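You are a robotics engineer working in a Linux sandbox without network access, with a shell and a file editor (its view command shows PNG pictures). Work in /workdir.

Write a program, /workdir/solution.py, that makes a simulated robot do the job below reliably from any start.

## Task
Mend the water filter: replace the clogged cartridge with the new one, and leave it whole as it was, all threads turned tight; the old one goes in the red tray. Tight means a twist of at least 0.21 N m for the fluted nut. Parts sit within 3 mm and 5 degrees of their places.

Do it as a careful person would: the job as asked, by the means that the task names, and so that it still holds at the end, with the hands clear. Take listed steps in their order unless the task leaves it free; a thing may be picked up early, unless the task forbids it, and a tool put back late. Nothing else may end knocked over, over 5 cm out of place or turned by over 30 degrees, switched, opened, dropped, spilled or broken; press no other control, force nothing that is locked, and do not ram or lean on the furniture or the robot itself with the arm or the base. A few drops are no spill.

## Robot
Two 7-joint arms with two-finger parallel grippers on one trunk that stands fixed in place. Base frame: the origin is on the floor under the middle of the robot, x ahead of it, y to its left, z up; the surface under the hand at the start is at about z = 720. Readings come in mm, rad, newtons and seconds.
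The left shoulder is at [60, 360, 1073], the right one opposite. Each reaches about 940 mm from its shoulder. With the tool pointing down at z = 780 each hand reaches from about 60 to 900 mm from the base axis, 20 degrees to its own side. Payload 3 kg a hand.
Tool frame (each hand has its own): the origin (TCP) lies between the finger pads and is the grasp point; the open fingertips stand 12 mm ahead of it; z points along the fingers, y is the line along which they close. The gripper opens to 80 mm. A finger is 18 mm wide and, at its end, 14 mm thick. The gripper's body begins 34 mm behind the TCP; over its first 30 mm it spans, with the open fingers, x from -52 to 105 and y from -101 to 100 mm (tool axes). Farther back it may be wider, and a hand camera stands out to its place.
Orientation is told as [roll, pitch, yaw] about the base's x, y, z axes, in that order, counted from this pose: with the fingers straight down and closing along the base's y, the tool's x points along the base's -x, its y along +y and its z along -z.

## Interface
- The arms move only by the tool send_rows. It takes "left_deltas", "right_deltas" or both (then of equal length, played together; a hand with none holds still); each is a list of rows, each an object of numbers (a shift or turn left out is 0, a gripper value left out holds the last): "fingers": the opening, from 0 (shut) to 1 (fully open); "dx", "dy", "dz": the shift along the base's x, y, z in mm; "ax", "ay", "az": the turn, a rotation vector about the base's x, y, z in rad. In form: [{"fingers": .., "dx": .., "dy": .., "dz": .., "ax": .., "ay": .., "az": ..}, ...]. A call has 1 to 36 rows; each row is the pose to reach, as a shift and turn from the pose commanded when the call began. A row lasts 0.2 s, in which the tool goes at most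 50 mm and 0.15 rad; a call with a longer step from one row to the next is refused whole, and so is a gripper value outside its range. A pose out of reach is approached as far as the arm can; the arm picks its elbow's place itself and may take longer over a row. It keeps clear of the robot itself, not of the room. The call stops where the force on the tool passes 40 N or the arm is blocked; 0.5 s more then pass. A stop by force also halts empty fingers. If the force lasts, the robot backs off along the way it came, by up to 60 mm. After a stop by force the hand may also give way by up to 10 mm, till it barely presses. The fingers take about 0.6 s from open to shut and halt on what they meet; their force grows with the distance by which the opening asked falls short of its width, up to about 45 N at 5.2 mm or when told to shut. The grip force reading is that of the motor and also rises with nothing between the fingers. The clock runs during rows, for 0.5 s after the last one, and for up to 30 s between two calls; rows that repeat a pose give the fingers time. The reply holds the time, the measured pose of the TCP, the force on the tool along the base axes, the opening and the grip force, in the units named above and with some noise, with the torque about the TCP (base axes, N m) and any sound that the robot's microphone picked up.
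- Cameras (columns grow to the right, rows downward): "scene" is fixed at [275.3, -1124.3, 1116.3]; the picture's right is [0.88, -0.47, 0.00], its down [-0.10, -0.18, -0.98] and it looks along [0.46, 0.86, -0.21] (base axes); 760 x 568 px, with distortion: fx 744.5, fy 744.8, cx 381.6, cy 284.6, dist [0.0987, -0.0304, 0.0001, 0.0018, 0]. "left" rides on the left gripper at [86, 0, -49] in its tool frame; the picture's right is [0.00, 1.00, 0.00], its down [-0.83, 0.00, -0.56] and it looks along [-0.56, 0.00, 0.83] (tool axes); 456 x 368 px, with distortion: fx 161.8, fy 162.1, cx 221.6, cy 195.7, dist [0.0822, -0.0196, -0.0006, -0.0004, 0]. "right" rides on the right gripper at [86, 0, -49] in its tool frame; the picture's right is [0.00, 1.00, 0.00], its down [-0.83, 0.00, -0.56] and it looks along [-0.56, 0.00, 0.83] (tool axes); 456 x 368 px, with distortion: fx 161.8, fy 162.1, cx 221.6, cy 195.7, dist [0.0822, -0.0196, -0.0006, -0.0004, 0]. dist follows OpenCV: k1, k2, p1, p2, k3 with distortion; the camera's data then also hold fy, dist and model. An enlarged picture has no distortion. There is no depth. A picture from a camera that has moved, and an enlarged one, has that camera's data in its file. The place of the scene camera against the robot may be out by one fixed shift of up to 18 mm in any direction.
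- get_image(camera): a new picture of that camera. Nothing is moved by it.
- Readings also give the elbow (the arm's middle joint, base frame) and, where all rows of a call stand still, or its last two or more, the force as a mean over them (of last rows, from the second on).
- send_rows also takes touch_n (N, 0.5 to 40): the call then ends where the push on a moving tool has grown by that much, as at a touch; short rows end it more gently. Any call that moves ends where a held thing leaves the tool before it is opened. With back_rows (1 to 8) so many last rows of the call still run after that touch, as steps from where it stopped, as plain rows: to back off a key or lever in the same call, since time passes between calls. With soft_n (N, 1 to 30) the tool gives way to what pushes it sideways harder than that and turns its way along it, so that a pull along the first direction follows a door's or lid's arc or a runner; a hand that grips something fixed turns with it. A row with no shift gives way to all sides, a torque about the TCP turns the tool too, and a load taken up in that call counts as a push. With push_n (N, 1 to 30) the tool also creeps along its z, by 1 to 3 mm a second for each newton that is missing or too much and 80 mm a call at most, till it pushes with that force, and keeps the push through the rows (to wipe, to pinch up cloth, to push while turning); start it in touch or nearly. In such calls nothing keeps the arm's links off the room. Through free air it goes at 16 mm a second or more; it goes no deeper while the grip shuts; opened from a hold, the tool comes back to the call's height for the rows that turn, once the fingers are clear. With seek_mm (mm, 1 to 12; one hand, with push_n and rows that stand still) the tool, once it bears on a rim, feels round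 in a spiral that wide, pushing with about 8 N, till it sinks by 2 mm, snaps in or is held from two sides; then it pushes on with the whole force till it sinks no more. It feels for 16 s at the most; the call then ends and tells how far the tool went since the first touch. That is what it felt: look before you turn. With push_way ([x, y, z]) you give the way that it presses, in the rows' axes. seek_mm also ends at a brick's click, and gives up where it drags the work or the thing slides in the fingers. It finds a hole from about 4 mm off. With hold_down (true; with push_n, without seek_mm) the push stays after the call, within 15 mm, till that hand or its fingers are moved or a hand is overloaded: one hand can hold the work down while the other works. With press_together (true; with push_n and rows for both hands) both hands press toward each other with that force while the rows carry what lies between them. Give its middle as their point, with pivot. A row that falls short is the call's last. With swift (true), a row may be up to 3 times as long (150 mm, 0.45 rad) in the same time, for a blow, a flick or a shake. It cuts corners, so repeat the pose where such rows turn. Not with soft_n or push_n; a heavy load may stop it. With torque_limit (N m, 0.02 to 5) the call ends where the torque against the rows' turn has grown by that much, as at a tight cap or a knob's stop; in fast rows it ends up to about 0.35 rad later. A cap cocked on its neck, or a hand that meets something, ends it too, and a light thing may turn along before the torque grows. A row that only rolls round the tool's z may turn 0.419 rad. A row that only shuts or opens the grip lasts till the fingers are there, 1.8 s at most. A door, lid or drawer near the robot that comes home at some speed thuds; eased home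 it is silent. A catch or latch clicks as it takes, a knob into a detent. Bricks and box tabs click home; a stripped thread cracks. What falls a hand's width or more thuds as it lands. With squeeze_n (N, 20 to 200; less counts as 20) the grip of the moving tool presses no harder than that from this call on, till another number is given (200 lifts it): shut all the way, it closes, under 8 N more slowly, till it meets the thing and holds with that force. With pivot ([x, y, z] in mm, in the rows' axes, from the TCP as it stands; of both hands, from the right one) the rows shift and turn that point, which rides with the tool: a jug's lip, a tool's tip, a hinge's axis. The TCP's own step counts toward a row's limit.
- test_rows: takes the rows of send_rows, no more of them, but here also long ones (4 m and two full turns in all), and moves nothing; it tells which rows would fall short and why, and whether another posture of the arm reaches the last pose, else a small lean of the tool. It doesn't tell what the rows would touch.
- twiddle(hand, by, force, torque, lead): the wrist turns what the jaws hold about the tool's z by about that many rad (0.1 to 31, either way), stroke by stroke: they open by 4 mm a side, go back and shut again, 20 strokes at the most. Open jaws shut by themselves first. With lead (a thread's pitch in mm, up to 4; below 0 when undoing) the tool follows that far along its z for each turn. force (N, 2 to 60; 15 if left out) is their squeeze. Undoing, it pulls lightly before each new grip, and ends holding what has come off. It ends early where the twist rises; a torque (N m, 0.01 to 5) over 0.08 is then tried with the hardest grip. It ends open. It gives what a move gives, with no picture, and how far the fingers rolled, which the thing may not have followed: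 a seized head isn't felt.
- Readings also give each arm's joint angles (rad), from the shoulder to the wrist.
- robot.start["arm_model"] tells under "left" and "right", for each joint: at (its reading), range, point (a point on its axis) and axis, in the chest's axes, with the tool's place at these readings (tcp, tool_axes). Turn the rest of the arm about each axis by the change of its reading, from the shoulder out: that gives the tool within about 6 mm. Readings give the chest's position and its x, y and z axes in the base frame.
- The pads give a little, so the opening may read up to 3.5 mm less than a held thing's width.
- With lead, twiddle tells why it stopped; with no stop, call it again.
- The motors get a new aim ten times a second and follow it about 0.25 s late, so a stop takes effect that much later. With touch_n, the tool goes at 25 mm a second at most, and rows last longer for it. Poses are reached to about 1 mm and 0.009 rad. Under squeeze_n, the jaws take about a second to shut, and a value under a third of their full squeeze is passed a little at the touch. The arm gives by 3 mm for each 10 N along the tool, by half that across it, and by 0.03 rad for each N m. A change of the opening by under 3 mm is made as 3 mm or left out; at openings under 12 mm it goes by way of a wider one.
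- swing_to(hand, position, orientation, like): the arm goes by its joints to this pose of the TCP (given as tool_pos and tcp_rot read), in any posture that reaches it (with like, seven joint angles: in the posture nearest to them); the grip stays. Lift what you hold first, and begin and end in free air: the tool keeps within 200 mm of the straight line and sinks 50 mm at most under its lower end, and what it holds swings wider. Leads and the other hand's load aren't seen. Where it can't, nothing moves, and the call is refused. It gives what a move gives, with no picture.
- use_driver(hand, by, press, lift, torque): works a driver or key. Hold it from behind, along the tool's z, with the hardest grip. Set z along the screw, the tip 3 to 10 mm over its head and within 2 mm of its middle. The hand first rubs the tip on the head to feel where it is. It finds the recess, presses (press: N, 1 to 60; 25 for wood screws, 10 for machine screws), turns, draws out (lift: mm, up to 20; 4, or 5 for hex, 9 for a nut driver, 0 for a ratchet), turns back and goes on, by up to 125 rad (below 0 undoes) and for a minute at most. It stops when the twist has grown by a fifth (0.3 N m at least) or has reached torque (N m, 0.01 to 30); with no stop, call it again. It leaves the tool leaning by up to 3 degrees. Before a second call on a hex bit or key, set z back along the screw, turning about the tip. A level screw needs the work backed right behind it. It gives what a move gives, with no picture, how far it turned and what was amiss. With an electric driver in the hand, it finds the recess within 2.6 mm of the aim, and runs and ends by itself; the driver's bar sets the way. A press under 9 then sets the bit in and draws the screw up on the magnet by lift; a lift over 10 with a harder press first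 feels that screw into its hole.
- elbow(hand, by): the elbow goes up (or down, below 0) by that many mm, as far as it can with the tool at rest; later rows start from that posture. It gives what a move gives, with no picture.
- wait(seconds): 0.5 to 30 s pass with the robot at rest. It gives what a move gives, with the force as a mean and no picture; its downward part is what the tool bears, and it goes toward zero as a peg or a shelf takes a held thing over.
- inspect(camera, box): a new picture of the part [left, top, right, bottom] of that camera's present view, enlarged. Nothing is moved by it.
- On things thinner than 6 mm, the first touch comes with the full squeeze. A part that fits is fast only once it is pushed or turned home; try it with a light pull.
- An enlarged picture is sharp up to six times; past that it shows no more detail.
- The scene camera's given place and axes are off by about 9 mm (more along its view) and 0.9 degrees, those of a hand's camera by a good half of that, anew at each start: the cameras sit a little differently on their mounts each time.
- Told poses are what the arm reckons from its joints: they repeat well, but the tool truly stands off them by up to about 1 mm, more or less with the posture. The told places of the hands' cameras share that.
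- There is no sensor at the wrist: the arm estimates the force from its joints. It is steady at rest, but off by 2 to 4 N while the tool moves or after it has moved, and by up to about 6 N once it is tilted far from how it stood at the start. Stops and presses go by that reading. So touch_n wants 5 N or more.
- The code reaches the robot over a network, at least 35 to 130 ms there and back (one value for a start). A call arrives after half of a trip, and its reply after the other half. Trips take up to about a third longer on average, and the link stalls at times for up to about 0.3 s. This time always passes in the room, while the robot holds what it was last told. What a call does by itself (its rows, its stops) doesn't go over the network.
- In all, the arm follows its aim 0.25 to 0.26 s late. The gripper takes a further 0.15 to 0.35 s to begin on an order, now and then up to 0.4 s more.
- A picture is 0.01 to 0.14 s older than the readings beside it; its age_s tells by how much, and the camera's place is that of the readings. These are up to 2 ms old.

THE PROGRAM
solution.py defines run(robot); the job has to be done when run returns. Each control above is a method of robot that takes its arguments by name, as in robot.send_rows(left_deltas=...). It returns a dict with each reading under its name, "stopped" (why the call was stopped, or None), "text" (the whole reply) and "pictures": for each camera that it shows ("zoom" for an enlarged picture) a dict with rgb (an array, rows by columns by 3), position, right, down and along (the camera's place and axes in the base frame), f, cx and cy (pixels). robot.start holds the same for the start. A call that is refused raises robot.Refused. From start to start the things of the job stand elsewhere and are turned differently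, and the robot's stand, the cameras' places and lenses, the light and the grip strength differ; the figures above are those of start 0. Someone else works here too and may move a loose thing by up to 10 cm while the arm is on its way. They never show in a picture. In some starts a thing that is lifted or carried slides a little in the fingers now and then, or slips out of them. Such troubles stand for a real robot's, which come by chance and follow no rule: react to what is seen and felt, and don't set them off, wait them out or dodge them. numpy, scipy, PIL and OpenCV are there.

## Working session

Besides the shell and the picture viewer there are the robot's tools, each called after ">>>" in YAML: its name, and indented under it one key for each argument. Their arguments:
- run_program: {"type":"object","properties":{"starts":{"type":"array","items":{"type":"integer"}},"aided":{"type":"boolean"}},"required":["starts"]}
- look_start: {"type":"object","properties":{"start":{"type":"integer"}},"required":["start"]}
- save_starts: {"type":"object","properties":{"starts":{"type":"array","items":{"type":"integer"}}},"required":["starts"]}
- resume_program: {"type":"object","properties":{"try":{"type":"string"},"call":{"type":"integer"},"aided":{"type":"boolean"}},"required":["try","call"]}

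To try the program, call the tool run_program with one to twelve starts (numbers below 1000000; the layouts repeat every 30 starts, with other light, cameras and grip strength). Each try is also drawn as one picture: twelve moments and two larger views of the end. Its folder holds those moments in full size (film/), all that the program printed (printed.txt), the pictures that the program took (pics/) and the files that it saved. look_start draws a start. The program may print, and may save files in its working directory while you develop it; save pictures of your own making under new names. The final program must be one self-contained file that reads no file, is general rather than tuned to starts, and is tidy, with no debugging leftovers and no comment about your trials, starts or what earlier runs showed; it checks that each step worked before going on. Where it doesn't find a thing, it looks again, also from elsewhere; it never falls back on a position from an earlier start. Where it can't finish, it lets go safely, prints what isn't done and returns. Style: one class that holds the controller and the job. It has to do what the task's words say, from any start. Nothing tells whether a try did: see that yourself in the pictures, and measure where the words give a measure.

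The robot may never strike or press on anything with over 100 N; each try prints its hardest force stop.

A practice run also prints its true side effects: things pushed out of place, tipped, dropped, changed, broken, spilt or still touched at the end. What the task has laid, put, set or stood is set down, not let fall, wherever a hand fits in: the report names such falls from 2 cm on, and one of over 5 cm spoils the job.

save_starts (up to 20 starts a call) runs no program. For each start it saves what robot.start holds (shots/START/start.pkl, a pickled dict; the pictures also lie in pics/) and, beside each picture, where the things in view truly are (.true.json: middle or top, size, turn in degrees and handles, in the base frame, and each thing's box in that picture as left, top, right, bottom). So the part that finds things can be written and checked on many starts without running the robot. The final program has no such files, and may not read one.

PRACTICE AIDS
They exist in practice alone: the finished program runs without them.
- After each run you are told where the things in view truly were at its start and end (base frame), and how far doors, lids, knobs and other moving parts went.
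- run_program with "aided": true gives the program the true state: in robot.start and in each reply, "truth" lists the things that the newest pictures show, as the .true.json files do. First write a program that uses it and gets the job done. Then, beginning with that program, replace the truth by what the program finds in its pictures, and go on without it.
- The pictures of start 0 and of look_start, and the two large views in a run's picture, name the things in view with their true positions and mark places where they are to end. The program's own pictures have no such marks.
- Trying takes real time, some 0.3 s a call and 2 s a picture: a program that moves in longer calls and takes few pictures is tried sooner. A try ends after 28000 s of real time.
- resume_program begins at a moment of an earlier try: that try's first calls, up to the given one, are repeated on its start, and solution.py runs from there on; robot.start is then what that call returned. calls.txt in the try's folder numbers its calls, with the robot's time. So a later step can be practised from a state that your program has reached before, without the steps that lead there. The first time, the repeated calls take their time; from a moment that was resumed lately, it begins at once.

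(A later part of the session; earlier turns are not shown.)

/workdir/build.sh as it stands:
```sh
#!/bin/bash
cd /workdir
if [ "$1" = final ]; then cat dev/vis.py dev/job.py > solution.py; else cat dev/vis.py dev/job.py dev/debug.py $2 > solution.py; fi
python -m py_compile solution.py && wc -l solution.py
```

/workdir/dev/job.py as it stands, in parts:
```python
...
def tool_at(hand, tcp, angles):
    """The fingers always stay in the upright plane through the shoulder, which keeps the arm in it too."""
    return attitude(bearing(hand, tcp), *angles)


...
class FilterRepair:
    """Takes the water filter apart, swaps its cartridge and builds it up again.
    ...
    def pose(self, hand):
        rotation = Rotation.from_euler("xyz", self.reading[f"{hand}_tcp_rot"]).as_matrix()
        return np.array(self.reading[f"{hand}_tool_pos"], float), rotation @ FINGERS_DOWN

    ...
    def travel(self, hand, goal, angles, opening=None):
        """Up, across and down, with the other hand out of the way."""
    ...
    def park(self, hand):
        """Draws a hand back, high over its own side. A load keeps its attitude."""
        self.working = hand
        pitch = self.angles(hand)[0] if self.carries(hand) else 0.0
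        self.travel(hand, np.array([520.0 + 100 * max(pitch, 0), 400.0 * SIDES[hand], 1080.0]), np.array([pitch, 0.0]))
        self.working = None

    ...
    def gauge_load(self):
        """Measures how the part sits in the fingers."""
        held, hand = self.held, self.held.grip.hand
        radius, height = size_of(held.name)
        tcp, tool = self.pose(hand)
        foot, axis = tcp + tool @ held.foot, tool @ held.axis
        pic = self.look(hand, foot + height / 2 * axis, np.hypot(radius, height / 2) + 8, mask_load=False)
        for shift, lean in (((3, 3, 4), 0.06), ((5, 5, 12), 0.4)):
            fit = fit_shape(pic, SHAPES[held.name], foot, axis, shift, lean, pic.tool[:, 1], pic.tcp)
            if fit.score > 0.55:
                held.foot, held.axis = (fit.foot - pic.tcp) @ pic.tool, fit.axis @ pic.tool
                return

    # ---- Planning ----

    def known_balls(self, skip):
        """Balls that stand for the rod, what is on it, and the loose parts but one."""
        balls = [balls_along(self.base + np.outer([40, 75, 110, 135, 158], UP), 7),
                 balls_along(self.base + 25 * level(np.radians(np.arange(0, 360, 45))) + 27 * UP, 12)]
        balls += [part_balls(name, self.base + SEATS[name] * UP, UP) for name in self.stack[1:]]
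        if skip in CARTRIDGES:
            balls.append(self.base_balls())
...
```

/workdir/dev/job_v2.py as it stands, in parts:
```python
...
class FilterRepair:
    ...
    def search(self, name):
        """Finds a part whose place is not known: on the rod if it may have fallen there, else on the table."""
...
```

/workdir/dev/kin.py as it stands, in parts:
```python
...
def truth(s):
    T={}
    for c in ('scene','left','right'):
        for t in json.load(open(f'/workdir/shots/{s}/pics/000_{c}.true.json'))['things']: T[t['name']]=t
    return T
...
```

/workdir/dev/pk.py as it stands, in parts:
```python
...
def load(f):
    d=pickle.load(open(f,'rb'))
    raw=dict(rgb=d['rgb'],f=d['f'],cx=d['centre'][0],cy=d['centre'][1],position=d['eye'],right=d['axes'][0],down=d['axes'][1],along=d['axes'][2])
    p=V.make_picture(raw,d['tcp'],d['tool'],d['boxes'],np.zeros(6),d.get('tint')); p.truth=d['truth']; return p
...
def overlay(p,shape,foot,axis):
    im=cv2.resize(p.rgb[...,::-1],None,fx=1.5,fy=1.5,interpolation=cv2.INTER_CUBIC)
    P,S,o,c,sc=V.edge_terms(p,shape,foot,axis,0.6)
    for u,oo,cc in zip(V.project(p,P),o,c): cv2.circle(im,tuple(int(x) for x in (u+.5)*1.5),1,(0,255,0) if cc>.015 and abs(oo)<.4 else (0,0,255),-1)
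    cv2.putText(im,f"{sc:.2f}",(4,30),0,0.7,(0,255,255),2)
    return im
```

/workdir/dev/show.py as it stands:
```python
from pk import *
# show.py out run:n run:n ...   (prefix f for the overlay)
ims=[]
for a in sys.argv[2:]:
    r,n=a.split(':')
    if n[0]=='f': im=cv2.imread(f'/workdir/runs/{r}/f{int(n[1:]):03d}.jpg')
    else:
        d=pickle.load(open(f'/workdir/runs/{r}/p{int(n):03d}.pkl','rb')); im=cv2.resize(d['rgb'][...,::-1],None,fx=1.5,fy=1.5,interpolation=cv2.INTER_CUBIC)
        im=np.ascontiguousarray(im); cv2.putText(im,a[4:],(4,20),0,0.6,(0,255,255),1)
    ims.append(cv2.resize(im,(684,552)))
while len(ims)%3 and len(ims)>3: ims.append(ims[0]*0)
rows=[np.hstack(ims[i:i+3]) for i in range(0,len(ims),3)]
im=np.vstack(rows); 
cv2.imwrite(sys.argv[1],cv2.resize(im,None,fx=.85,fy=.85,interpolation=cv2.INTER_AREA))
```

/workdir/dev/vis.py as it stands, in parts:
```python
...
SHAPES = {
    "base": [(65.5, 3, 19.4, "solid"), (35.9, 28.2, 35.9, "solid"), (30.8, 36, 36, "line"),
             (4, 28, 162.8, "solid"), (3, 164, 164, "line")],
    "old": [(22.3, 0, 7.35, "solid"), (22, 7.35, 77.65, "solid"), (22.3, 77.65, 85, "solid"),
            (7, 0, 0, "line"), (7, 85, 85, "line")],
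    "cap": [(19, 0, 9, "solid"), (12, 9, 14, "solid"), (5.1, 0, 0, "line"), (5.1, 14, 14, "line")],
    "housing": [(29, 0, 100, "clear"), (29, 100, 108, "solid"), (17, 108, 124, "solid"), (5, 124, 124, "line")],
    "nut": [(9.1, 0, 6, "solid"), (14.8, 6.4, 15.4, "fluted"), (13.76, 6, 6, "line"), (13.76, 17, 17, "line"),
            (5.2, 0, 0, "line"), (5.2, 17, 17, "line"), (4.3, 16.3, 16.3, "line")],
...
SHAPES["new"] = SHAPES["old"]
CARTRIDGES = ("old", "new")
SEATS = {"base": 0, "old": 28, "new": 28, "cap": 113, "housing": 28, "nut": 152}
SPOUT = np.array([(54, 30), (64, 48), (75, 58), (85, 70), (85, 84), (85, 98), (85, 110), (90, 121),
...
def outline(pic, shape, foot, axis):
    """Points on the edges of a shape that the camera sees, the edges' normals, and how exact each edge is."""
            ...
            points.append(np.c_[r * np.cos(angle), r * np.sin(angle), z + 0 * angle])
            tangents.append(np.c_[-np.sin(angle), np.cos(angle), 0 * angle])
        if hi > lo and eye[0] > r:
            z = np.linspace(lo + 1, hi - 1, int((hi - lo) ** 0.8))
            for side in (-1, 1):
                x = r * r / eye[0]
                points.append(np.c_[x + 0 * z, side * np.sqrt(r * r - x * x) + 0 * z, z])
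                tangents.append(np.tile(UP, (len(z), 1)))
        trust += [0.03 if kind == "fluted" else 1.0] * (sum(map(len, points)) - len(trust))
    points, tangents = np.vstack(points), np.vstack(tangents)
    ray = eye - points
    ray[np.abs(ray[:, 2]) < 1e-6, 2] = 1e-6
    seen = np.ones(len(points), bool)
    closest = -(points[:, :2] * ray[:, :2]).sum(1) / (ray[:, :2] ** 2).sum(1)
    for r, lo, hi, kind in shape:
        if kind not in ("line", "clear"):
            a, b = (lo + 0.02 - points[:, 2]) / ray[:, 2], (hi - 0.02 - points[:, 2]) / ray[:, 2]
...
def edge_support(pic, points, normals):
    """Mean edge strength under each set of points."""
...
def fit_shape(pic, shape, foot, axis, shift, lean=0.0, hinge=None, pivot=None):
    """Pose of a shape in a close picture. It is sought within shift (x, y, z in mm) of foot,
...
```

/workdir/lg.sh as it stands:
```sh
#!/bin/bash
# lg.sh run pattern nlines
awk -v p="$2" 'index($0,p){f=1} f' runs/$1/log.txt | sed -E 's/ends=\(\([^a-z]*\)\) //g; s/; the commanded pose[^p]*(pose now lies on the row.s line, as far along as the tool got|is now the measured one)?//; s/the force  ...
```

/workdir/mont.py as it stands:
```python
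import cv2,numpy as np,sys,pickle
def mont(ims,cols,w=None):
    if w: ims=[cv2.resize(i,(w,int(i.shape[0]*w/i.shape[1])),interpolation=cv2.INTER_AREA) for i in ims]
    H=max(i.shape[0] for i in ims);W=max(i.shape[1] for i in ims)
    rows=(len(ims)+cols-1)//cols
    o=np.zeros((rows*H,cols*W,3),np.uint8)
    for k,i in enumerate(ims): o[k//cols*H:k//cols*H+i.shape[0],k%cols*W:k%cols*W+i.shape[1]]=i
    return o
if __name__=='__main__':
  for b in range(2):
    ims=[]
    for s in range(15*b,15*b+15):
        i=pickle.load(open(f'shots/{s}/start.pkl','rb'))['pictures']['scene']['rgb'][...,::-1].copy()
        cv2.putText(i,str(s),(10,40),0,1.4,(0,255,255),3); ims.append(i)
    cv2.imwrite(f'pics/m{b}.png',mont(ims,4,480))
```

```bash
cd /workdir && ./lg.sh 019_start53 "#350]" 125 210 | sed -n 1,125p
```

```text
[806s #350]    truth sealing cap [717.0, 69.0, 840.0] 0 -101.0
[806s #350]    fit p350 stack foot [716.3 68.9 718.5] d [0.76 -0.41 -1.45] lean 0.0 score 0.64
[806s #351]    fit p351 cap foot [716.5 68.9 831.4] d [0.17 -0.01 -6.1] lean 0.0 score 0.88
[806s #351] bring (housing,rod)
[806s #351] plan (housing,rod) -> {name=housing site=rod spot=[716.3 68.9 748.0] angles=[0.00 0.00] merit=160.00 margin=30.00} 
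[806s #351] take (housing,{hand=left start=[0.00 0.00] hold=None margin=30.00 strain=0.00})
[806s #351] sight_part (left,housing,[0.00 0.00])
[810s #354]    fit p354 housing foot [660.9 -99.1 718.7] d [0.30 0.83 -0.98] lean 0.0 score 0.70
[816s #358] feel_down (left,[660.9 -99.1 840.2],0) -> 0.00 
[823s #361] thread_on ({name=housing site=rod spot=[716.3 68.9 748.0] angles=[0.00 0.00] merit=160.00 margin=30.00})
[825s #364]    truth clear filter housing [655.0, -7.0, 961.0] 0 -109.0
[825s #364]    fit p364 stack foot [715.8 69.1 719.4] d [-0.53 0.16 -0.56] lean 0.0 score 0.64
[825s #365]    fit p365 housing foot [657.4 -9.1 899.2] d [2.76 -1.42 1.00] lean 2.0 score 0.62
[825s #365] gauge_load () -> None {name=housing width=34 foot=[-3.35 -0.45 120.5] axis=[0.04 0.00 -1.00] 
[840s #370]    send_rows {'touch_n': 7} STOP row 24 (left hand): TOUCHpos [717.2, 68.7, 875.7] F [1.1, -0.2, 0.3] T [0.15, 0.12, 0.34] gap 32.9 []
[846s #371]    send_rows {'push_n': 8, 'seek_mm': 3, 'push_way': [0, 0, -1]} STOP row 2 (left hand): it sank and bears again, or is held from two sidespos [714.2, 70.0, 875.3] F [0.1, -1.2, -0.6] T [0.16, -0.11
[846s #371]    text ['the left tool went since the first touch: [-3.2, 1.4, -0.1]']
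[848s #372]    send_rows {'touch_n': 12} STOP row 4 (left hand): TOUCHpos [714.6, 69.7, 875.1] F [0.4, -1.1, -0.5] T [0.03, -0.05, 0.19] gap 31.3 []
[865s #373]    send_rows {'push_n': 8, 'seek_mm': 3, 'push_way': [0, 0, -1]} STOP None pos [714.3, 69.8, 874.8] F [4.9, -2.4, 6.7] T [0.04, 0.11, 0.24] gap 31.3 []
[865s #373]    text ['the left tool went since the first touch: [-0.3, 0.0, -0.3]']
[883s #375]    send_rows {'push_n': 8, 'seek_mm': 3, 'push_way': [0, 0, -1]} STOP None pos [714.7, 70.9, 874.7] F [3.7, -5.1, -2.1] T [-0.2, -0.22, 0.21] gap 31.3 []
[883s #375]    text ['the left tool went since the first touch: [-0.4, 1.5, 0.2]']
[883s #375] slide_down (left,[717.1 68.6 868.0]) -> False 
[892s #380]    truth water filter base [724.0, 47.0, 802.0] 0 -104.0
[892s #380]    truth new cartridge [716.0, 70.0, 790.0] 0 -121.0
[892s #380]    truth sealing cap [716.0, 69.0, 840.0] 0 -98.0
[892s #380]    truth clear filter housing [655.0, -8.0, 961.0] 1 -100.0
[892s #380]    fit p380 stack foot [715.9 70.0 718.2] d [0.17 0.93 -1.80] lean 0.0 score 0.63
[892s #381]    fit p381 housing foot [657.7 -7.3 898.2] d [4.3 -0.42 0.51] lean 1.1 score 0.69
[892s #381] gauge_load () -> None {name=housing width=34 foot=[-7.2 1.46 119.8] axis=[0.05 -0.01 -1.00] 
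[902s #386]    send_rows {'touch_n': 7} STOP row 22 (left hand): TOUCHpos [715.2, 70.0, 952.4] F [-0.7, 0.5, -0.4] T [-0.09, -0.17, 0.38] gap 31.3 []
[914s #387]    send_rows {'push_n': 8, 'seek_mm': 3, 'push_way': [0, 0, -1]} STOP None pos [715.1, 70.2, 874.6] F [2.3, -1.1, 3.5] T [0.06, 0.14, 0.31] gap 31.3 []
[916s #388]    send_rows {'touch_n': 12} STOP row 4 (left hand): TOUCHpos [715.3, 70.2, 874.5] F [2.1, -1.2, 1.6] T [0.08, 0.06, 0.28] gap 31.3 []
[920s #389]    send_rows {'push_n': 8, 'seek_mm': 3, 'push_way': [0, 0, -1]} STOP row 2 (left hand): it sank and bears again, or is held from two sidespos [713.9, 70.6, 874.6] F [2.0, -2.3, 1.1] T [0.27, -0.08,
[920s #389]    text ['the left tool went since the first touch: [-0.8, 0.2, 0.2]']
[922s #390]    send_rows {'touch_n': 20} STOP row 6 (left hand): TOUCHpos [715.0, 70.1, 874.2] F [-0.4, -1.8, 1.3] T [0.22, -0.06, 0.22] gap 31.3 []
[927s #391]    send_rows {'push_n': 8, 'seek_mm': 3, 'push_way': [0, 0, -1]} STOP row 2 (left hand): it sank and bears again, or is held from two sidespos [714.1, 70.5, 874.6] F [2.4, 0.4, -0.3] T [-0.04, -0.12
[927s #391]    text ['the left tool went since the first touch: [-1.1, 0.4, 0.3]']
[927s #391] slide_down (left,[714.6 70.3 866.3]) -> False 
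[936s #396]    truth sealing cap [717.0, 70.0, 840.0] 0 -98.0
[936s #396]    truth clear filter housing [655.0, -7.0, 961.0] 2 -99.0
[936s #396]    fit p396 stack foot [715.5 70.1 719.4] d [-0.43 0.10 -0.64] lean 0.0 score 0.63
[936s #397]    fit p397 housing foot [655.5 -6.7 897.8] d [-1.83 0.95 -0.52] lean 0.6 score 0.64
[936s #397] gauge_load () -> None {name=housing width=34 foot=[-5.1 1.30 120.5] axis=[0.03 -0.01 -1.00] 
[952s #403]    send_rows {'touch_n': 7} STOP row 23 (left hand): TOUCHpos [714.9, 70.8, 877.0] F [0.2, 0.3, 0.8] T [-0.02, -0.21, 0.21] gap 31.3 []
[969s #404]    send_rows {'push_n': 8, 'seek_mm': 3, 'push_way': [0, 0, -1]} STOP None pos [713.9, 70.1, 876.7] F [0.9, -2.4, 8.0] T [0.14, 0.0, 0.12] gap 31.3 []
[969s #404]    text ['the left tool went since the first touch: [-0.9, 0.0, -0.4]']
[970s #405]    send_rows {'touch_n': 12} STOP row 4 (left hand): TOUCHpos [714.0, 70.1, 876.6] F [1.3, -0.6, 1.7] T [0.06, -0.11, 0.11] gap 31.3 []
[976s #406]    send_rows {'push_n': 8, 'seek_mm': 3, 'push_way': [0, 0, -1]} STOP row 2 (left hand): it sank and bears again, or is held from two sidespos [715.3, 70.4, 876.5] F [0.0, -0.5, 0.7] T [0.27, 0.14, 
[976s #406]    text ['the left tool went since the first touch: [1.5, -0.4, 0.0]']
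[978s #407]    send_rows {'touch_n': 20} STOP row 6 (left hand): TOUCHpos [715.3, 70.2, 876.4] F [1.6, -0.1, 1.3] T [0.18, 0.09, 0.16] gap 31.3 []
[995s #408]    send_rows {'push_n': 8, 'seek_mm': 3, 'push_way': [0, 0, -1]} STOP None pos [715.7, 69.9, 876.4] F [-8.9, 8.3, 10.8] T [0.11, -0.08, 0.05] gap 31.3 []
[995s #408]    text ['the left tool went since the first touch: [0.4, -0.2, 0.0]']
[995s #408] slide_down (left,[714.4 70.7 867.9]) -> False 
[1001s #410] !! thread_on the housing does not go over the rod
[1001s #410] get_clear ()
[1002s #411] take_stock ()
[1002s #411] find_base ()
[1008s #414]    truth new cartridge [716.0, 69.0, 790.0] 0 -121.0
[1008s #414]    truth sealing cap [717.0, 69.0, 840.0] 0 -98.0
[1008s #414]    truth clear filter housing [522.0, 400.0, 1013.0] 0 -62.0
[1011s #417] sight_part (right,nut,[0.00 0.00])
[1014s #420]    fit p420 nut foot [570.2 34.1 717.8] d [-0.43 -0.11 0.05] lean 0.0 score 0.83
[1014s #420] sight_part (right,old,[0.00 0.00])
[1019s #423]    fit p423 new foot [835.9 -293.9 723.8] d [-0.13 -0.08 0.07] lean 0.0 score 0.89
[1019s #423] bring (housing,rod)
[1019s #423] plan (housing,rod) -> {name=housing site=rod spot=[715.7 69.3 748.0] angles=[0.00 0.00] merit=160.00 margin=30.00} 
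[1019s #423] thread_on ({name=housing site=rod spot=[715.7 69.3 748.0] angles=[0.00 0.00] merit=160.00 margin=30.00})
[1028s #427]    truth clear filter housing [656.0, -10.0, 952.0] 1 -99.0
[1028s #427]    fit p427 stack foot [715.6 69.5 719.8] d [-0.05 0.17 -0.20] lean 0.0 score 0.62
[1028s #428]    truth clear filter housing [656.0, -9.0, 952.0] 1 -99.0
[1028s #428]    fit p428 housing foot [658.6 -11.9 893.1] d [3.23 -3.42 -4.6] lean 3.3 score 0.51
[1028s #428]    fit p428 housing foot [660.8 -10.7 889.1] d [5.4 -2.19 -8.6] lean 2.7 score 0.67
[1028s #428] gauge_load () -> None {name=housing width=34 foot=[-11.2 2.39 128.9] axis=[0.08 -0.02 -1.00] 
[1042s #432]    send_rows {'touch_n': 7} STOP row 24 (left hand): TOUCHpos [714.5, 70.5, 883.4] F [1.8, -0.1, 2.0] T [0.08, 0.0, 0.28] gap 31.3 []
[1058s #433]    send_rows {'push_n': 8, 'seek_mm': 3, 'push_way': [0, 0, -1]} STOP row 2 (left hand): it sank and bears again, or is held from two sidespos [715.1, 71.3, 882.8] F [0.8, 0.5, 2.1] T [-0.05, 0.03,
[1058s #433]    text ['the left tool went since the first touch: [-0.3, 0.6, -0.2]']
[1059s #434]    send_rows {'touch_n': 12} STOP row 4 (left hand): TOUCHpos [715.3, 70.7, 882.8] F [1.2, 0.9, 2.2] T [-0.06, -0.04, 0.23] gap 31.3 []
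[1064s #435]    send_rows {'push_n': 8, 'seek_mm': 3, 'push_way': [0, 0, -1]} STOP row 2 (left hand): it sank and bears again, or is held from two sidespos [714.1, 71.1, 882.9] F [3.4, -0.6, 1.6] T [-0.13, 0.09
[1064s #435]    text ['the left tool went since the first touch: [-1.3, 0.4, 0.2]']
[1072s #437]    send_rows {'push_n': 8, 'seek_mm': 3, 'push_way': [0, 0, -1]} STOP row 2 (left hand): it sank and bears again, or is held from two sidespos [714.7, 71.3, 882.7] F [1.3, 0.4, 0.6] T [-0.17, 0.06,
[1072s #437]    text ['the left tool went since the first touch: [-0.3, 0.5, -0.1]']
[1072s #437] slide_down (left,[714.8 70.7 877.2]) -> False 
[1081s #442]    truth new cartridge [715.0, 69.0, 790.0] 0 -123.0
[1081s #442]    truth sealing cap [716.0, 70.0, 840.0] 0 -100.0
[1081s #442]    truth clear filter housing [653.0, -7.0, 962.0] 3 -100.0
[1081s #442]    fit p442 stack foot [715.7 70.1 718.7] d [0.06 0.55 -1.31] lean 0.0 score 0.70
[1081s #443]    fit p443 housing foot [653.1 -7.0 898.5] d [-2.76 1.08 0.66] lean 1.5 score 0.65
[1081s #443] gauge_load () -> None {name=housing width=34 foot=[-8.2 1.83 128.5] axis=[0.05 -0.02 -1.00] 
[1096s #448]    send_rows {'touch_n': 7} STOP row 25 (left hand): TOUCHpos [715.2, 70.8, 882.7] F [1.8, 1.3, -0.2] T [-0.25, 0.05, 0.28] gap 31.3 []
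[1105s #449]    send_rows {'push_n': 8, 'seek_mm': 3, 'push_way': [0, 0, -1]} STOP row 2 (left hand): it sank and bears again, or is held from two sidespos [715.2, 71.0, 882.6] F [-1.7, 2.8, 0.9] T [-0.15, -0.0
[1105s #449]    text ['the left tool went since the first touch: [0.2, -0.1, -0.1]']
[1107s #450]    send_rows {'touch_n': 12} STOP row 4 (left hand): TOUCHpos [715.2, 70.9, 882.6] F [-2.5, 3.5, 2.3] T [-0.09, -0.07, 0.13] gap 31.3 []
[1124s #451]    send_rows {'push_n': 8, 'seek_mm': 3, 'push_way': [0, 0, -1]} STOP None pos [714.1, 71.6, 882.2] F [4.9, -3.6, 3.0] T [-0.07, -0.05, 0.08] gap 31.3 []
[1124s #451]    text ['the left tool went since the first touch: [-0.9, 1.0, -0.1]']
[1125s #452]    send_rows {'touch_n': 20} STOP row 5 (left hand): TOUCHpos [714.6, 71.3, 882.1] F [1.1, -1.6, 0.2] T [0.1, 0.11, 0.15] gap 31.3 []
[1130s #453]    send_rows {'push_n': 8, 'seek_mm': 3, 'push_way': [0, 0, -1]} STOP row 2 (left hand): it sank and bears again, or is held from two sidespos [713.6, 71.3, 882.1] F [4.0, -1.8, -1.6] T [0.02, -0.0
[1130s #453]    text ['the left tool went since the first touch: [-1.0, 0.1, 0.1]']
[1130s #453] slide_down (left,[714.3 70.8 875.4]) -> False 
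[1139s #458]    truth water filter base [723.0, 47.0, 802.0] 0 -105.0
[1139s #458]    truth new cartridge [715.0, 70.0, 790.0] 0 -122.0
[1139s #458]    truth clear filter housing [652.0, -6.0, 961.0] 4 -99.0
[1139s #458]    fit p458 stack foot [715.4 70.6 718.9] d [-0.32 0.50 -1.11] lean 0.0 score 0.70
[1139s #459]    fit p459 housing foot [651.3 -4.9 898.3] d [-4.4 2.42 1.11] lean 2.2 score 0.66
[1139s #459] gauge_load () -> None {name=housing width=34 foot=[-3.16 1.56 127.6] axis=[0.02 -0.01 -1.00] 
[1154s #464]    send_rows {'touch_n': 7} STOP row 24 (left hand): TOUCHpos [714.8, 71.1, 881.8] F [0.3, 0.0, -0.1] T [0.0, -0.05, 0.37] gap 31.3 []
[1169s #465]    send_rows {'push_n': 8, 'seek_mm': 3, 'push_way': [0, 0, -1]} STOP row 2 (left hand): it sank and bears again, or is held from two sidespos [714.7, 71.4, 881.5] F [1.6, 1.1, -0.1] T [-0.15, 0.05
[1169s #465]    text ['the left tool went since the first touch: [-0.1, 0.3, -0.4]']
[1171s #466]    send_rows {'touch_n': 12} STOP row 4 (left hand): TOUCHpos [714.8, 71.2, 881.4] F [1.2, 1.7, 1.4] T [-0.06, -0.05, 0.1] gap 31.3 []
[1175s #467]    send_rows {'push_n': 8, 'seek_mm': 3, 'push_way': [0, 0, -1]} STOP row 2 (left hand): it sank and bears again, or is held from two sidespos [713.2, 71.6, 881.5] F [1.6, 1.8, 0.9] T [-0.26, -0.01
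[1175s #467]    text ['the left tool went since the first touch: [-1.5, 0.5, -0.1]']
[1177s #468] slide_down (left,[714.4 71.0 874.6]) -> True 
[1182s #472]    truth clear filter housing [715.0, 70.0, 810.0] 0 -92.0
[1182s #472]    fit p472 stack foot [714.8 70.0 718.9] d [-0.57 -0.55 -1.14] lean 0.0 score 0.56
[1182s #473]    fit p473 housing foot [714.9 70.1 746.7] d [0.10 0.05 -5.8] lean 0.0 score 0.81
[1182s #473] bring (nut,rod)
[1182s #473] plan (nut,rod) -> {name=nut site=rod spot=[714.8 70.0 872.0] angles=[0.00 -0.00] merit=160.00 margin=30.00} 
[1182s #473] take (nut,{hand=right start=[0.00 -0.00] hold=None margin=30.00 strain=0.00})
[1182s #473] sight_part (right,nut,[0.00 -0.00])
[1196s #477]    fit p477 nut foot [570.0 33.9 718.8] d [-0.13 -0.25 0.99] lean 0.0 score 0.93
[1201s #481] feel_down (right,[570.0 33.9 733.8],0) -> 0.57 
[1208s #484] thread_on ({name=nut site=rod spot=[714.8 70.0 872.0] angles=[0.00 -0.00] merit=160.00 margin=30.00})
[1210s #487]    truth fluted nut [642.0, 136.0, 906.0] 1 -142.0
[1210s #487]    fit p487 stack foot [714.8 69.0 719.2] d [-0.03 -0.97 -0.84] lean 0.0 score 0.64
[1210s #488]    fit p488 nut foot [641.2 135.3 897.3] d [-0.85 0.55 -1.17] lean 0.6 score 0.96
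```

```bash
cd /workdir/dev && python show.py /tmp/a.png 019_start53:365 019_start53:f365 019_start53:f381 019_start53:f428 019_start53:f443 019_start53:f459
```

```text
(no output)
```

View /tmp/a.png

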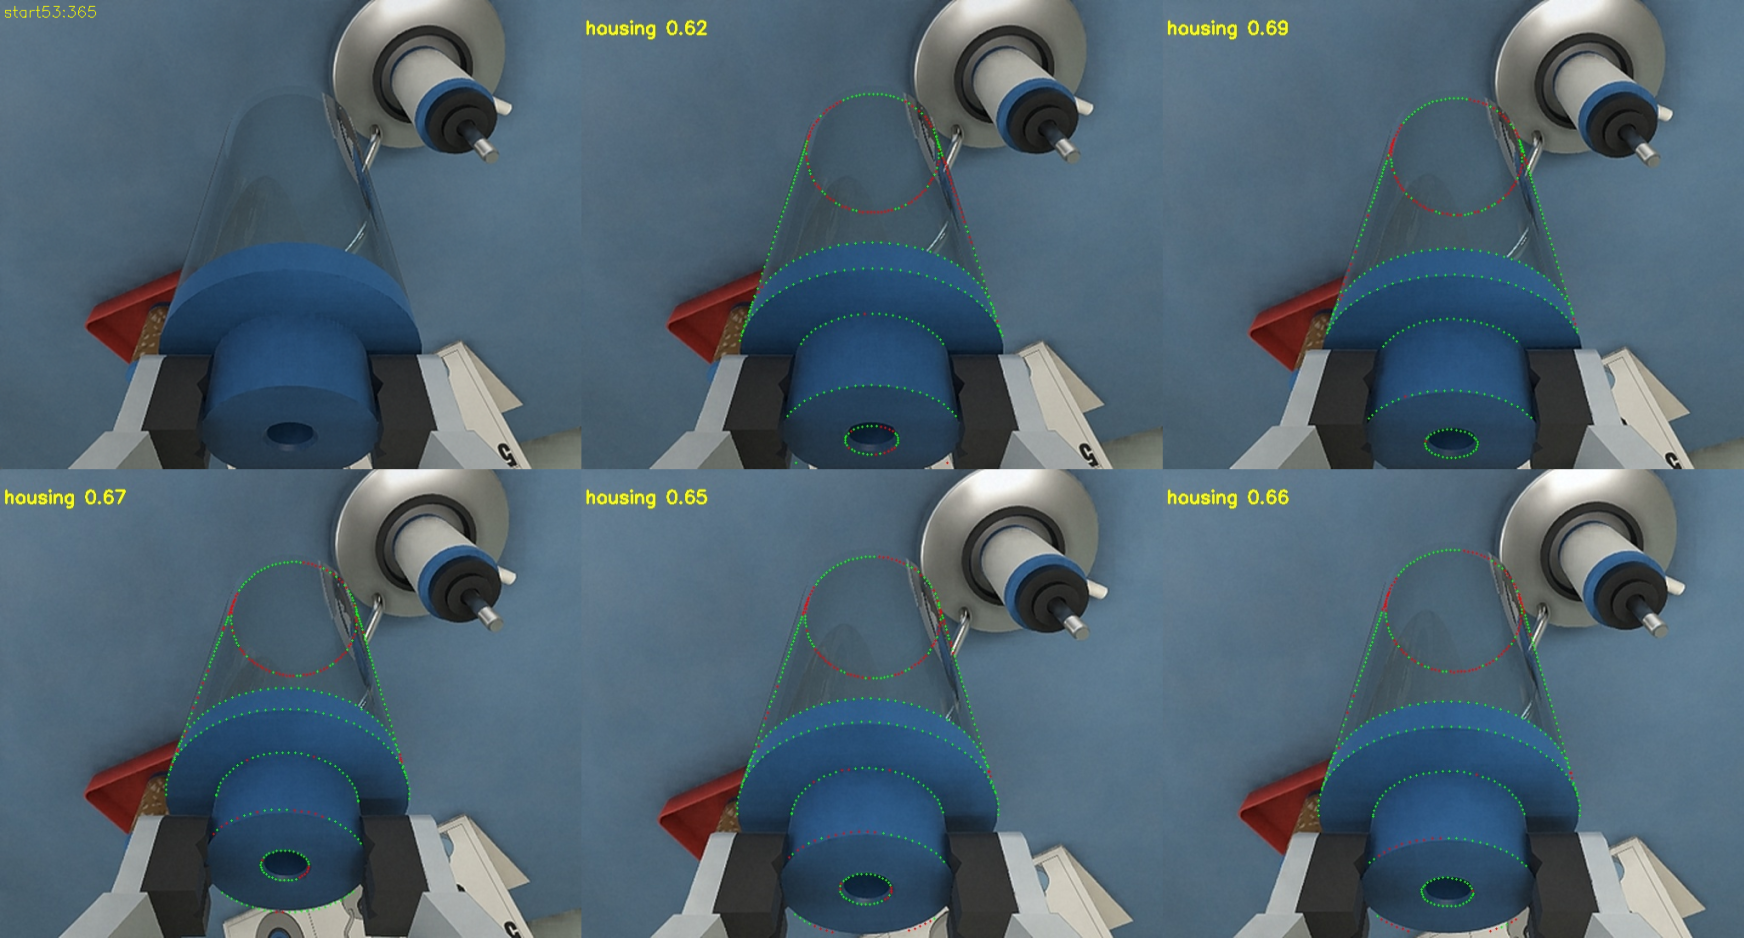

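```bash
cd /workdir/dev && cat > hs.py <<'E'
from pk import *
import re,os
def cases():
    out=[]
    for lg in sorted(glob.glob('/workdir/runs/*/log.txt')):
        L=open(lg).read().split('\n'); d=os.path.dirname(lg)
        for i,l in enumerate(L):
            if 'gauge_load' in l and 'name=housing' in l:
                j=i-1
                while 'fit p' in L[j-1] and L[j-1].split()[3]==L[j].split()[3]: j-=1
                m=re.search(r'fit p(\d+) housing foot \[(.*?)\] d \[(.*?)\] lean ([\d.]+) score ([\d.]+)',L[j])
                if m and os.path.exists(f'{d}/p{m[1]}.pkl'):
                    f,dd=(np.array(m[k].split(),float) for k in (2,3))
                    if float(m[4])<12: out.append((d,m[1],f-dd,float(m[4]),float(m[5])))
    return out
if __name__=='__main__':
    C=cases(); print(len(C))
    for d,n,f,lean,sc in C:
        p=pickle.load(open(f'{d}/p{n}.pkl','rb')); t=p['truth'].get('clear filter housing')
        if lean>0.9: print(os.path.basename(d),n,f,lean,sc,t)
E
python hs.py
python - <<'E'
import sys; sys.path.insert(0,'/workdir/dev')
from pk import *
ims=[]
for r,n in(('019_start53',365),('019_start53',162),('019_start55',148)):
    p=pickle.load(open(f'/workdir/runs/{r}/p{n:03d}.pkl','rb'))['rgb'][...,::-1]
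    c=p[30:200,130:330] if n!=148 else p[100:270,130:330]
    c=c.astype(np.float32); c=np.clip((c-np.median(c,axis=(0,1)))*4+128,0,255).astype(np.uint8)
    ims.append(cv2.resize(c,None,fx=2.8,fy=2.8,interpolation=cv2.INTER_CUBIC))
cv2.imwrite('/tmp/a.png',np.hstack(ims))
E
```

```text
136
013_start13 084 [ 706.2 -175.4  765.4] 1.2 0.69 ([705.0, -175.0, 827.0], 0, -51.0)
013_start17 202 [701.6  33.9 898.9] 1.8 0.64 ([701.0, 34.0, 960.0], 0, -42.0)
014_start12 130 [ 675.5 -250.   764.5] 2.1 0.6 ([674.0, -249.0, 827.0], 0, -144.0)
014_start12 326 [734.  -36.  898.1] 2.9 0.76 ([731.0, -36.0, 960.0], 3, -132.0)
014_start12 340 [732.8 -34.9 897.7] 2.0 0.77 ([730.0, -35.0, 960.0], 2, -132.0)
014_start12 369 [725.3 -38.3 900.1] 6.6 0.8 ([726.0, -37.0, 957.0], 7, -131.0)
014_start3 215 [715.5  15.  898.4] 2.8 0.81 ([716.0, 13.0, 961.0], 3, -49.0)
015_start20 083 [735.8 348.3 763.6] 1.7 0.66 ([735.0, 349.0, 826.0], 1, -20.0)
015_start20 248 [749.   14.  899.4] 1.9 0.64 ([749.0, 14.0, 961.0], 0, -46.0)
015_start3 308 [715.3  14.  898.4] 2.5 0.82 ([717.0, 14.0, 958.0], 3, -38.0)
016_start3 261 [715.7  14.4 897.5] 2.0 0.81 ([715.0, 13.0, 961.0], 2, -37.0)
016_start8 341 [793.6 143.2 764.4] 1.4 0.84 ([776.0, -44.0, 810.0], 0, -65.0)
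016_start8 362 [721.5 -87.5 899.3] 2.7 0.56 ([776.0, -44.0, 810.0], 0, -65.0)
016_start8 408 [734.   10.1 897.5] 1.0 0.58 ([776.0, -44.0, 810.0], 0, -65.0)
018_start49 199 [838.8 349.7 763.8] 1.0 0.81 ([840.0, 349.0, 825.0], 1, 104.0)
018_start54 198 [699.4 -28.4 898.3] 1.8 0.66 ([700.0, -28.0, 960.0], 0, -53.0)
018_start54 214 [699.6 -27.6 898.1] 1.8 0.72 ([698.0, -27.0, 959.0], 2, -53.0)
019_start23 116 [ 659.8 -100.   764.6] 4.0 0.45 ([669.0, -98.0, 827.0], 9, -110.0)
019_start23 299 [657.5  -8.7 897.8] 2.0 0.66 ([657.0, -8.0, 959.0], 0, -105.0)
019_start45 241 [674.4  41.1 898. ] 1.8 0.59 ([674.0, 41.0, 960.0], 0, -35.0)
019_start53 365 [654.6  -7.7 898.2] 2.0 0.62 ([655.0, -7.0, 961.0], 0, -109.0)
019_start53 381 [653.4  -6.9 897.7] 1.1 0.69 ([655.0, -8.0, 961.0], 1, -100.0)
019_start53 428 [655.4  -8.5 897.7] 3.3 0.51 ([656.0, -9.0, 952.0], 1, -99.0)
019_start53 443 [655.9  -8.1 897.8] 1.5 0.65 ([653.0, -7.0, 962.0], 3, -100.0)
019_start53 459 [655.7  -7.3 897.2] 2.2 0.66 ([652.0, -6.0, 961.0], 4, -99.0)
```

View /tmp/a.png

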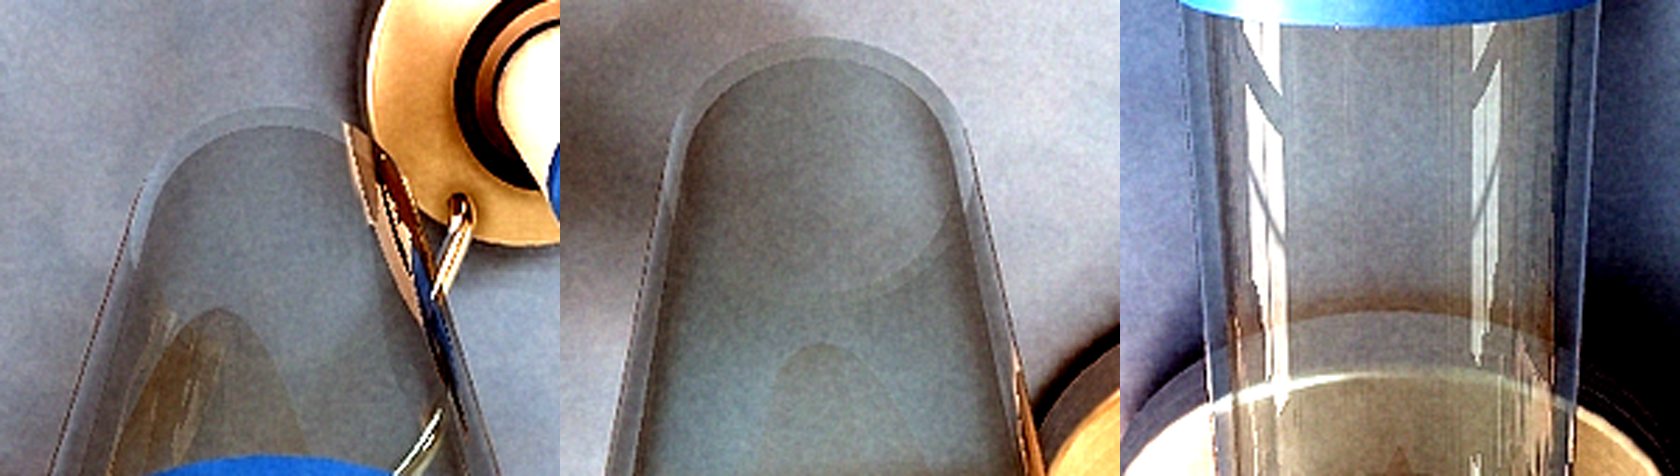

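```bash
cd /workdir/dev && cat > hs2.py <<'E'
from hs import *
from multiprocessing import Pool
C=cases()
H=V.SHAPES['housing']
def one(c):
    d,n,f,lean,sc=c
    try: p=load(f'{d}/p{n}.pkl')
    except Exception as e: return None
    fit=V.fit_shape(p,H,f,V.UP,(3,3,4),0.06,p.tool[:,1],p.tcp)
    if fit.score<0.76: return None
    o=[]
    for r in np.arange(24,30.1,0.5):
        P,N,_=V.outline(p,[(r,0,100,'clear')]+H[1:],fit.foot,fit.axis)
        z=(P-fit.foot)@fit.axis
        o.append([V.edge_support(p,P[z<.5],N[z<.5]),V.edge_support(p,P[(z>.5)&(z<99.5)],N[(z>.5)&(z<99.5)])])
    return o
with Pool(4) as P: R=[r for r in P.map(one,C) if r]
np.set_printoptions(precision=3)
print(len(R)); print(np.c_[np.arange(24,30.1,0.5),np.mean(R,0)])
E
nproc; python hs2.py
```

```text
2
52
[[24.     0.142  0.279]
 [24.5    0.239  0.388]
 [25.     0.319  0.523]
 [25.5    0.344  0.579]
 [26.     0.314  0.542]
 [26.5    0.244  0.451]
 [27.     0.172  0.427]
 [27.5    0.151  0.453]
 [28.     0.184  0.532]
 [28.5    0.228  0.636]
 [29.     0.246  0.679]
 [29.5    0.231  0.617]
 [30.     0.178  0.407]]
```

```bash
cd /workdir/dev && cat > hs3.py <<'E'
from hs import *
from multiprocessing import Pool
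C=cases()
H=[r for r in V.SHAPES['housing'] if r[0]!=25.5]; H2=[(25.5,0,100,'clear')]+H
def one(c):
    d,n,f,lean,sc=c
    try: p=load(f'{d}/p{n}.pkl')
    except Exception as e: return None
    o=[]
    for S in (H,H2):
        fit=V.fit_shape(p,S,f,V.UP,(3,3,4),0.06,p.tool[:,1],p.tcp)
        o+=[np.degrees(np.arccos(min(1,fit.axis[2]))),fit.score]
    t=p.truth.get('clear filter housing')
    return os.path.basename(d),n,np.array(o),t[1] if t else None
with Pool(2) as P: R=[r for r in P.map(one,C) if r]
np.set_printoptions(precision=2)
for r in R:
    if max(r[2][0],r[2][2])>0.9 or r[2][3]<0.6: print(*r)
A=np.array([r[2] for r in R]); print(len(R),np.median(A,0),A.min(0))
E
python hs3.py
```

```text
011_start17 081 [1.51 0.66 0.37 0.72] 0
011_start7 081 [0.94 0.66 0.75 0.68] 1
013_start13 084 [1.01 0.69 0.34 0.68] 0
013_start17 215 [1.45 0.74 1.4  0.69] 1
013_start18 497 [2.04 0.57 0.55 0.62] 0
013_start2 085 [1.56 0.68 0.44 0.73] 0
013_start22 114 [1.62 0.58 0.54 0.69] 1
013_start29 220 [2.09 0.68 0.68 0.77] 1
014_start1 249 [1.95 0.65 0.52 0.69] 0
014_start12 326 [2.94 0.76 2.95 0.74] 3
014_start12 340 [2.01 0.77 2.02 0.75] 2
014_start12 369 [0.86 0.37 3.55 0.35] 7
014_start3 202 [1.45 0.69 0.9  0.76] 1
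014_start3 215 [2.76 0.81 2.77 0.78] 3
015_start16 084 [0.33 0.71 1.56 0.48] 1
015_start20 083 [1.73 0.66 1.73 0.53] 1
015_start20 248 [1.91 0.64 0.52 0.65] 0
015_start25 086 [0.95 0.67 0.45 0.64] 0
015_start25 338 [0.11 0.65 0.06 0.57] 0
015_start3 264 [2.18 0.81 2.2  0.76] 2
015_start3 279 [1.67 0.82 1.68 0.76] 2
015_start3 308 [2.51 0.81 2.52 0.76] 3
015_start4 081 [1.74 0.61 0.39 0.69] 0
016_start3 261 [1.97 0.81 1.96 0.76] 2
016_start31 342 [1.78 0.57 0.6  0.73] 1
016_start8 341 [1.41 0.84 1.41 0.73] 0
016_start8 362 [1.97 0.62 0.38 0.72] 0
016_start8 408 [2.24 0.79 0.97 0.47] 0
018_start49 199 [1.02 0.81 1.01 0.73] 1
018_start54 198 [1.76 0.66 0.38 0.69] 0
018_start54 214 [1.84 0.72 1.8  0.68] 2
019_start23 116 [3.85 0.45 4.25 0.39] 9
019_start23 312 [0.66 0.63 0.68 0.52] 3
019_start53 365 [1.81 0.66 0.15 0.68] 0
019_start53 381 [1.07 0.75 1.05 0.69] 1
019_start53 397 [0.56 0.64 2.34 0.67] 2
019_start53 428 [3.07 0.54 3.25 0.45] 1
019_start53 443 [1.49 0.65 1.54 0.54] 3
019_start53 459 [2.15 0.66 2.07 0.56] 4
019_start64 200 [1.19 0.64 0.09 0.71] 0
019_start64 230 [1.56 0.63 0.31 0.69] 0
019_start65 244 [1.4  0.57 0.48 0.57] 0
019_start65 287 [0.32 0.67 0.21 0.59] 0
136 [0.36 0.75 0.35 0.7 ] [0.03 0.37 0.01 0.35]
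```

```bash
cd /workdir/dev && cp vis.py vis_v4.py && cp job.py job_v4.py && python - <<'E'
s=open('vis.py').read()
s=s.replace('''trust += [0.03 if kind == "fluted" else 1.0] * (sum(map(len, points)) - len(trust))''','''trust += [EDGE_TRUST.get(kind, 1.0)] * (sum(map(len, points)) - len(trust))''')
s=s.replace('''    "housing": [(29, 0, 100, "clear"), (29, 100, 108, "solid"), (17, 108, 124, "solid"), (5, 124, 124, "line")],
''','''    "housing": [(29, 0, 100, "clear"), (25.5, 0, 100, "clear"), (29, 100, 108, "solid"), (17, 108, 124, "solid"),
                (5, 124, 124, "line")],
''')
s=s.replace('''CARTRIDGES = ("old", "new")
''','''EDGE_TRUST = {"fluted": 0.03, "clear": 0.4}
CARTRIDGES = ("old", "new")
''')
open('vis.py','w').write(s)
E
cat > hs4.py <<'E'
from hs import *
from multiprocessing import Pool
G2={}; exec(open('/workdir/dev/vis_v4.py').read(),G2); W=NS(**G2)
C=cases()
def one(c):
    d,n,f,lean,sc=c
    try: p=load(f'{d}/p{n}.pkl')
    except Exception as e: return None
    o=[]
    for M in (W,V):
        for shift,l in (((3,3,4),.06),((5,5,12),.4)):
            fit=M.fit_shape(p,M.SHAPES['housing'],f,V.UP,shift,l,p.tool[:,1],p.tcp)
            if fit.score>.55: break
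        o+=[np.degrees(np.arccos(min(1,fit.axis[2]))),fit.score]
    t=p.truth.get('clear filter housing')
    cv2.imwrite(f'/tmp/g_{os.path.basename(d)}_{n}.jpg',overlay(p,V.SHAPES['housing'],fit.foot,fit.axis))
    return os.path.basename(d),n,np.array(o),t[1] if t else None
with Pool(2) as P: R=[r for r in P.map(one,C) if r]
np.set_printoptions(precision=2)
for r in R:
    if abs(r[2][2]-r[3])>0.8 or r[2][3]<0.6: print(*r)
A=np.array([r[2] for r in R]); print(len(R),np.median(A,0),A.min(0))
E
python hs4.py
```

```text
014_start12 369 [0.95 0.41 5.41 0.39] 7
016_start8 341 [1.41 0.84 1.4  0.79] 0
016_start8 408 [2.24 0.79 2.14 0.62] 0
019_start23 312 [0.66 0.63 0.74 0.62] 3
019_start53 443 [1.49 0.65 1.6  0.62] 3
019_start53 459 [2.15 0.66 2.16 0.64] 4
136 [0.36 0.75 0.35 0.76] [0.03 0.41 0.01 0.39]
```

```bash
cd /workdir/dev && cat > hs5.py <<'E'
from hs import *
from multiprocessing import Pool
C=cases()
def one(c):
    d,n,f,lean,sc=c
    try: p=load(f'{d}/p{n}.pkl')
    except Exception as e: return None
    o=[]; fit=NS(foot=f,axis=V.UP,score=0); t0=time.time()
    for shift,l in (((3,3,4),.06),((5,5,12),.4),((2,2,2),.06)):
        new=V.fit_shape(p,V.SHAPES['housing'],fit.foot,fit.axis,shift,l,p.tool[:,1],p.tcp)
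        o+=[np.degrees(np.arccos(min(1,new.axis[2]))),new.score]
        if new.score>fit.score: fit=new
    o+=[np.degrees(np.arccos(min(1,fit.axis[2]))),fit.score,time.time()-t0]
    t=p.truth.get('clear filter housing')
    cv2.imwrite(f'/tmp/g_{os.path.basename(d)}_{n}.jpg',overlay(p,V.SHAPES['housing'],fit.foot,fit.axis))
    return os.path.basename(d),n,np.array(o),t[1] if t else None
with Pool(2) as P: R=[r for r in P.map(one,C) if r]
np.set_printoptions(precision=2)
for r in R:
    if abs(r[2][6]-r[3])>0.8 or r[2][7]<0.6 or abs(r[2][0]-r[2][6])>.3: print(*r)
A=np.array([r[2] for r in R]); print(len(R),np.median(A,0),A.min(0))
E
python hs5.py
```

```text
014_start12 369 [0.58 0.36 6.65 0.8  6.66 0.8  6.66 0.8  0.27] 7
016_start8 341 [1.4  0.79 1.4  0.79 1.4  0.79 1.4  0.79 0.28] 0
016_start8 408 [2.14 0.62 2.21 0.78 2.21 0.78 2.21 0.78 0.28] 0
018_start50 234 [0.61 0.69 0.92 0.77 0.92 0.77 0.92 0.77 0.28] 1
019_start23 116 [3.69 0.46 8.73 0.71 8.73 0.71 8.73 0.71 0.25] 9
019_start23 312 [0.74 0.62 0.82 0.62 2.5  0.74 2.5  0.74 0.25] 3
019_start53 443 [1.6  0.62 3.45 0.74 3.46 0.77 3.46 0.77 0.28] 3
019_start53 459 [2.16 0.64 4.05 0.78 4.05 0.78 4.05 0.78 0.28] 4
136 [0.35 0.76 0.35 0.77 0.35 0.77 0.35 0.77 0.26] [0.01 0.36 0.01 0.62 0.01 0.64 0.01 0.64 0.24]
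```

```bash
cd /workdir/dev && cat > hs6.py <<'E'
from pk import *
import re,os
from multiprocessing import Pool
N={"nut": "fluted nut", "cap": "sealing cap", "old": "clogged cartridge", "new": "new cartridge"}
def cases():
    out=[]
    for lg in sorted(glob.glob('/workdir/runs/01[3-9]*/log.txt')):
        L=open(lg).read().split('\n'); d=os.path.dirname(lg)
        for i,l in enumerate(L):
            m0=re.search(r'gauge_load.*name=(nut|cap|old|new)',l)
            if m0:
                j=i-1
                while 'fit p' in L[j-1] and L[j-1].split()[3]==L[j].split()[3]: j-=1
                m=re.search(r'fit p(\d+) \w+ foot \[(.*?)\] d \[(.*?)\] lean ([\d.]+) score ([\d.]+)',L[j])
                if m and os.path.exists(f'{d}/p{m[1]}.pkl'):
                    f,dd=(np.array(m[k].split(),float) for k in (2,3))
                    if float(m[4])<12: out.append((d,m[1],f-dd,m0[1]))
    return out
C=cases()
def one(c):
    d,n,f,name=c
    try: p=load(f'{d}/p{n}.pkl')
    except Exception as e: return None
    o=[]; fit=NS(foot=f,axis=V.UP,score=0); first=None
    for shift,l in (((3,3,4),.06),((5,5,12),.4),((2,2,2),.06)):
        new=V.fit_shape(p,V.SHAPES[name],fit.foot,fit.axis,shift,l,p.tool[:,1],p.tcp)
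        first=first or new
        o+=[np.degrees(np.arccos(min(1,new.axis[2]))),new.score]
        if new.score>fit.score: fit=new
    o+=[np.degrees(np.arccos(min(1,fit.axis[2]))),fit.score,np.linalg.norm(fit.foot-first.foot)]
    t=p.truth.get(N[name])
    return os.path.basename(d),n,name,np.array(o),t[1] if t else None
with Pool(2) as P: R=[r for r in P.map(one,C) if r]
np.set_printoptions(precision=2)
for r in R:
    if r[3][7]<0.6 or abs(r[3][0]-r[3][6])>.6 or r[3][8]>.4: print(*r)
A=np.array([r[3] for r in R]); print(len(R),np.median(A,0),A.min(0))
E
python hs6.py
```

```text
013_start2 301 nut [ 4.23  0.62  9.89  0.74 12.34  0.9  12.34  0.9   1.73] 12
013_start2 312 nut [ 2.96  0.76 10.97  0.84  8.44  0.93  8.44  0.93  2.92] 8
014_start12 175 old [0.37 0.69 0.17 0.95 0.18 0.95 0.18 0.95 7.45] 0
019_start45 265 nut [0.99 0.12 0.67 0.92 0.69 0.92 0.69 0.92 9.15] 0
368 [0.38 0.95 0.4  0.95 0.4  0.95 0.39 0.95 0.  ] [0.02 0.12 0.02 0.74 0.02 0.86 0.02 0.9  0.  ]
```

```bash
cd /workdir/dev && python - <<'E'
s=open('job.py').read()
old=s[s.index("        for shift, lean in (((3, 3, 4), 0.06), ((5, 5, 12), 0.4)):"):s.index("    # ---- Planning ----")]
new='''        best = SimpleNamespace(foot=foot, axis=axis, score=0.0)
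        for shift, lean in (((3, 3, 4), 0.06), ((5, 5, 12), 0.4), ((2, 2, 2), 0.06)):
            fit = fit_shape(pic, SHAPES[held.name], best.foot, best.axis, shift, lean, pic.tool[:, 1], pic.tcp)
            best = max(best, fit, key=lambda fit: fit.score)
        if best.score > 0.55:
            held.foot, held.axis = (best.foot - pic.tcp) @ pic.tool, best.axis @ pic.tool

'''
s=s.replace(old,new)
open('job.py','w').write(s)
E
cat > /tmp/extra.py <<'E'


def run(robot):
    j = FilterRepair(robot)
    def probe(hand, pts, pitch=0.0):
        for x, y, z in pts:
            pos, tool = j.pose(hand)
            goal = np.array([x, y, z], float)
            rows = []
            for s in np.linspace(0.1, 1, 10):
                t = pos + s * (goal - pos)
                step = np.r_[t - pos, Rotation.from_matrix(tool_at(hand, t, (pitch * s, 0)) @ tool.T).as_rotvec()]
                rows.append(dict(zip(("dx", "dy", "dz", "ax", "ay", "az"), step.tolist())))
            r = robot.test_rows(**{f"{hand}_deltas": rows})
            print(hand, (x, y, z), r["text"][:170].replace("\n", " | "))
    j.park("left")
    j.travel("right", np.array([600, 0, 950.]), np.zeros(2))
    P = [(520, 100, 920), (520, 200, 920), (520, 280, 920), (520, 280, 780), (620, 200, 920), (620, 200, 780), (700, 100, 920)]
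    probe("right", P)
    j.working = "left"
    j.travel("left", np.array([330, 720, 1080.]), np.zeros(2))
    print(j.reading["left_joint angles"], j.reading["left_elbow"])
    probe("right", P + [(450, 350, 920)])
E
cd .. && ./build.sh x /tmp/extra.py
```

```text
1639 solution.py
```

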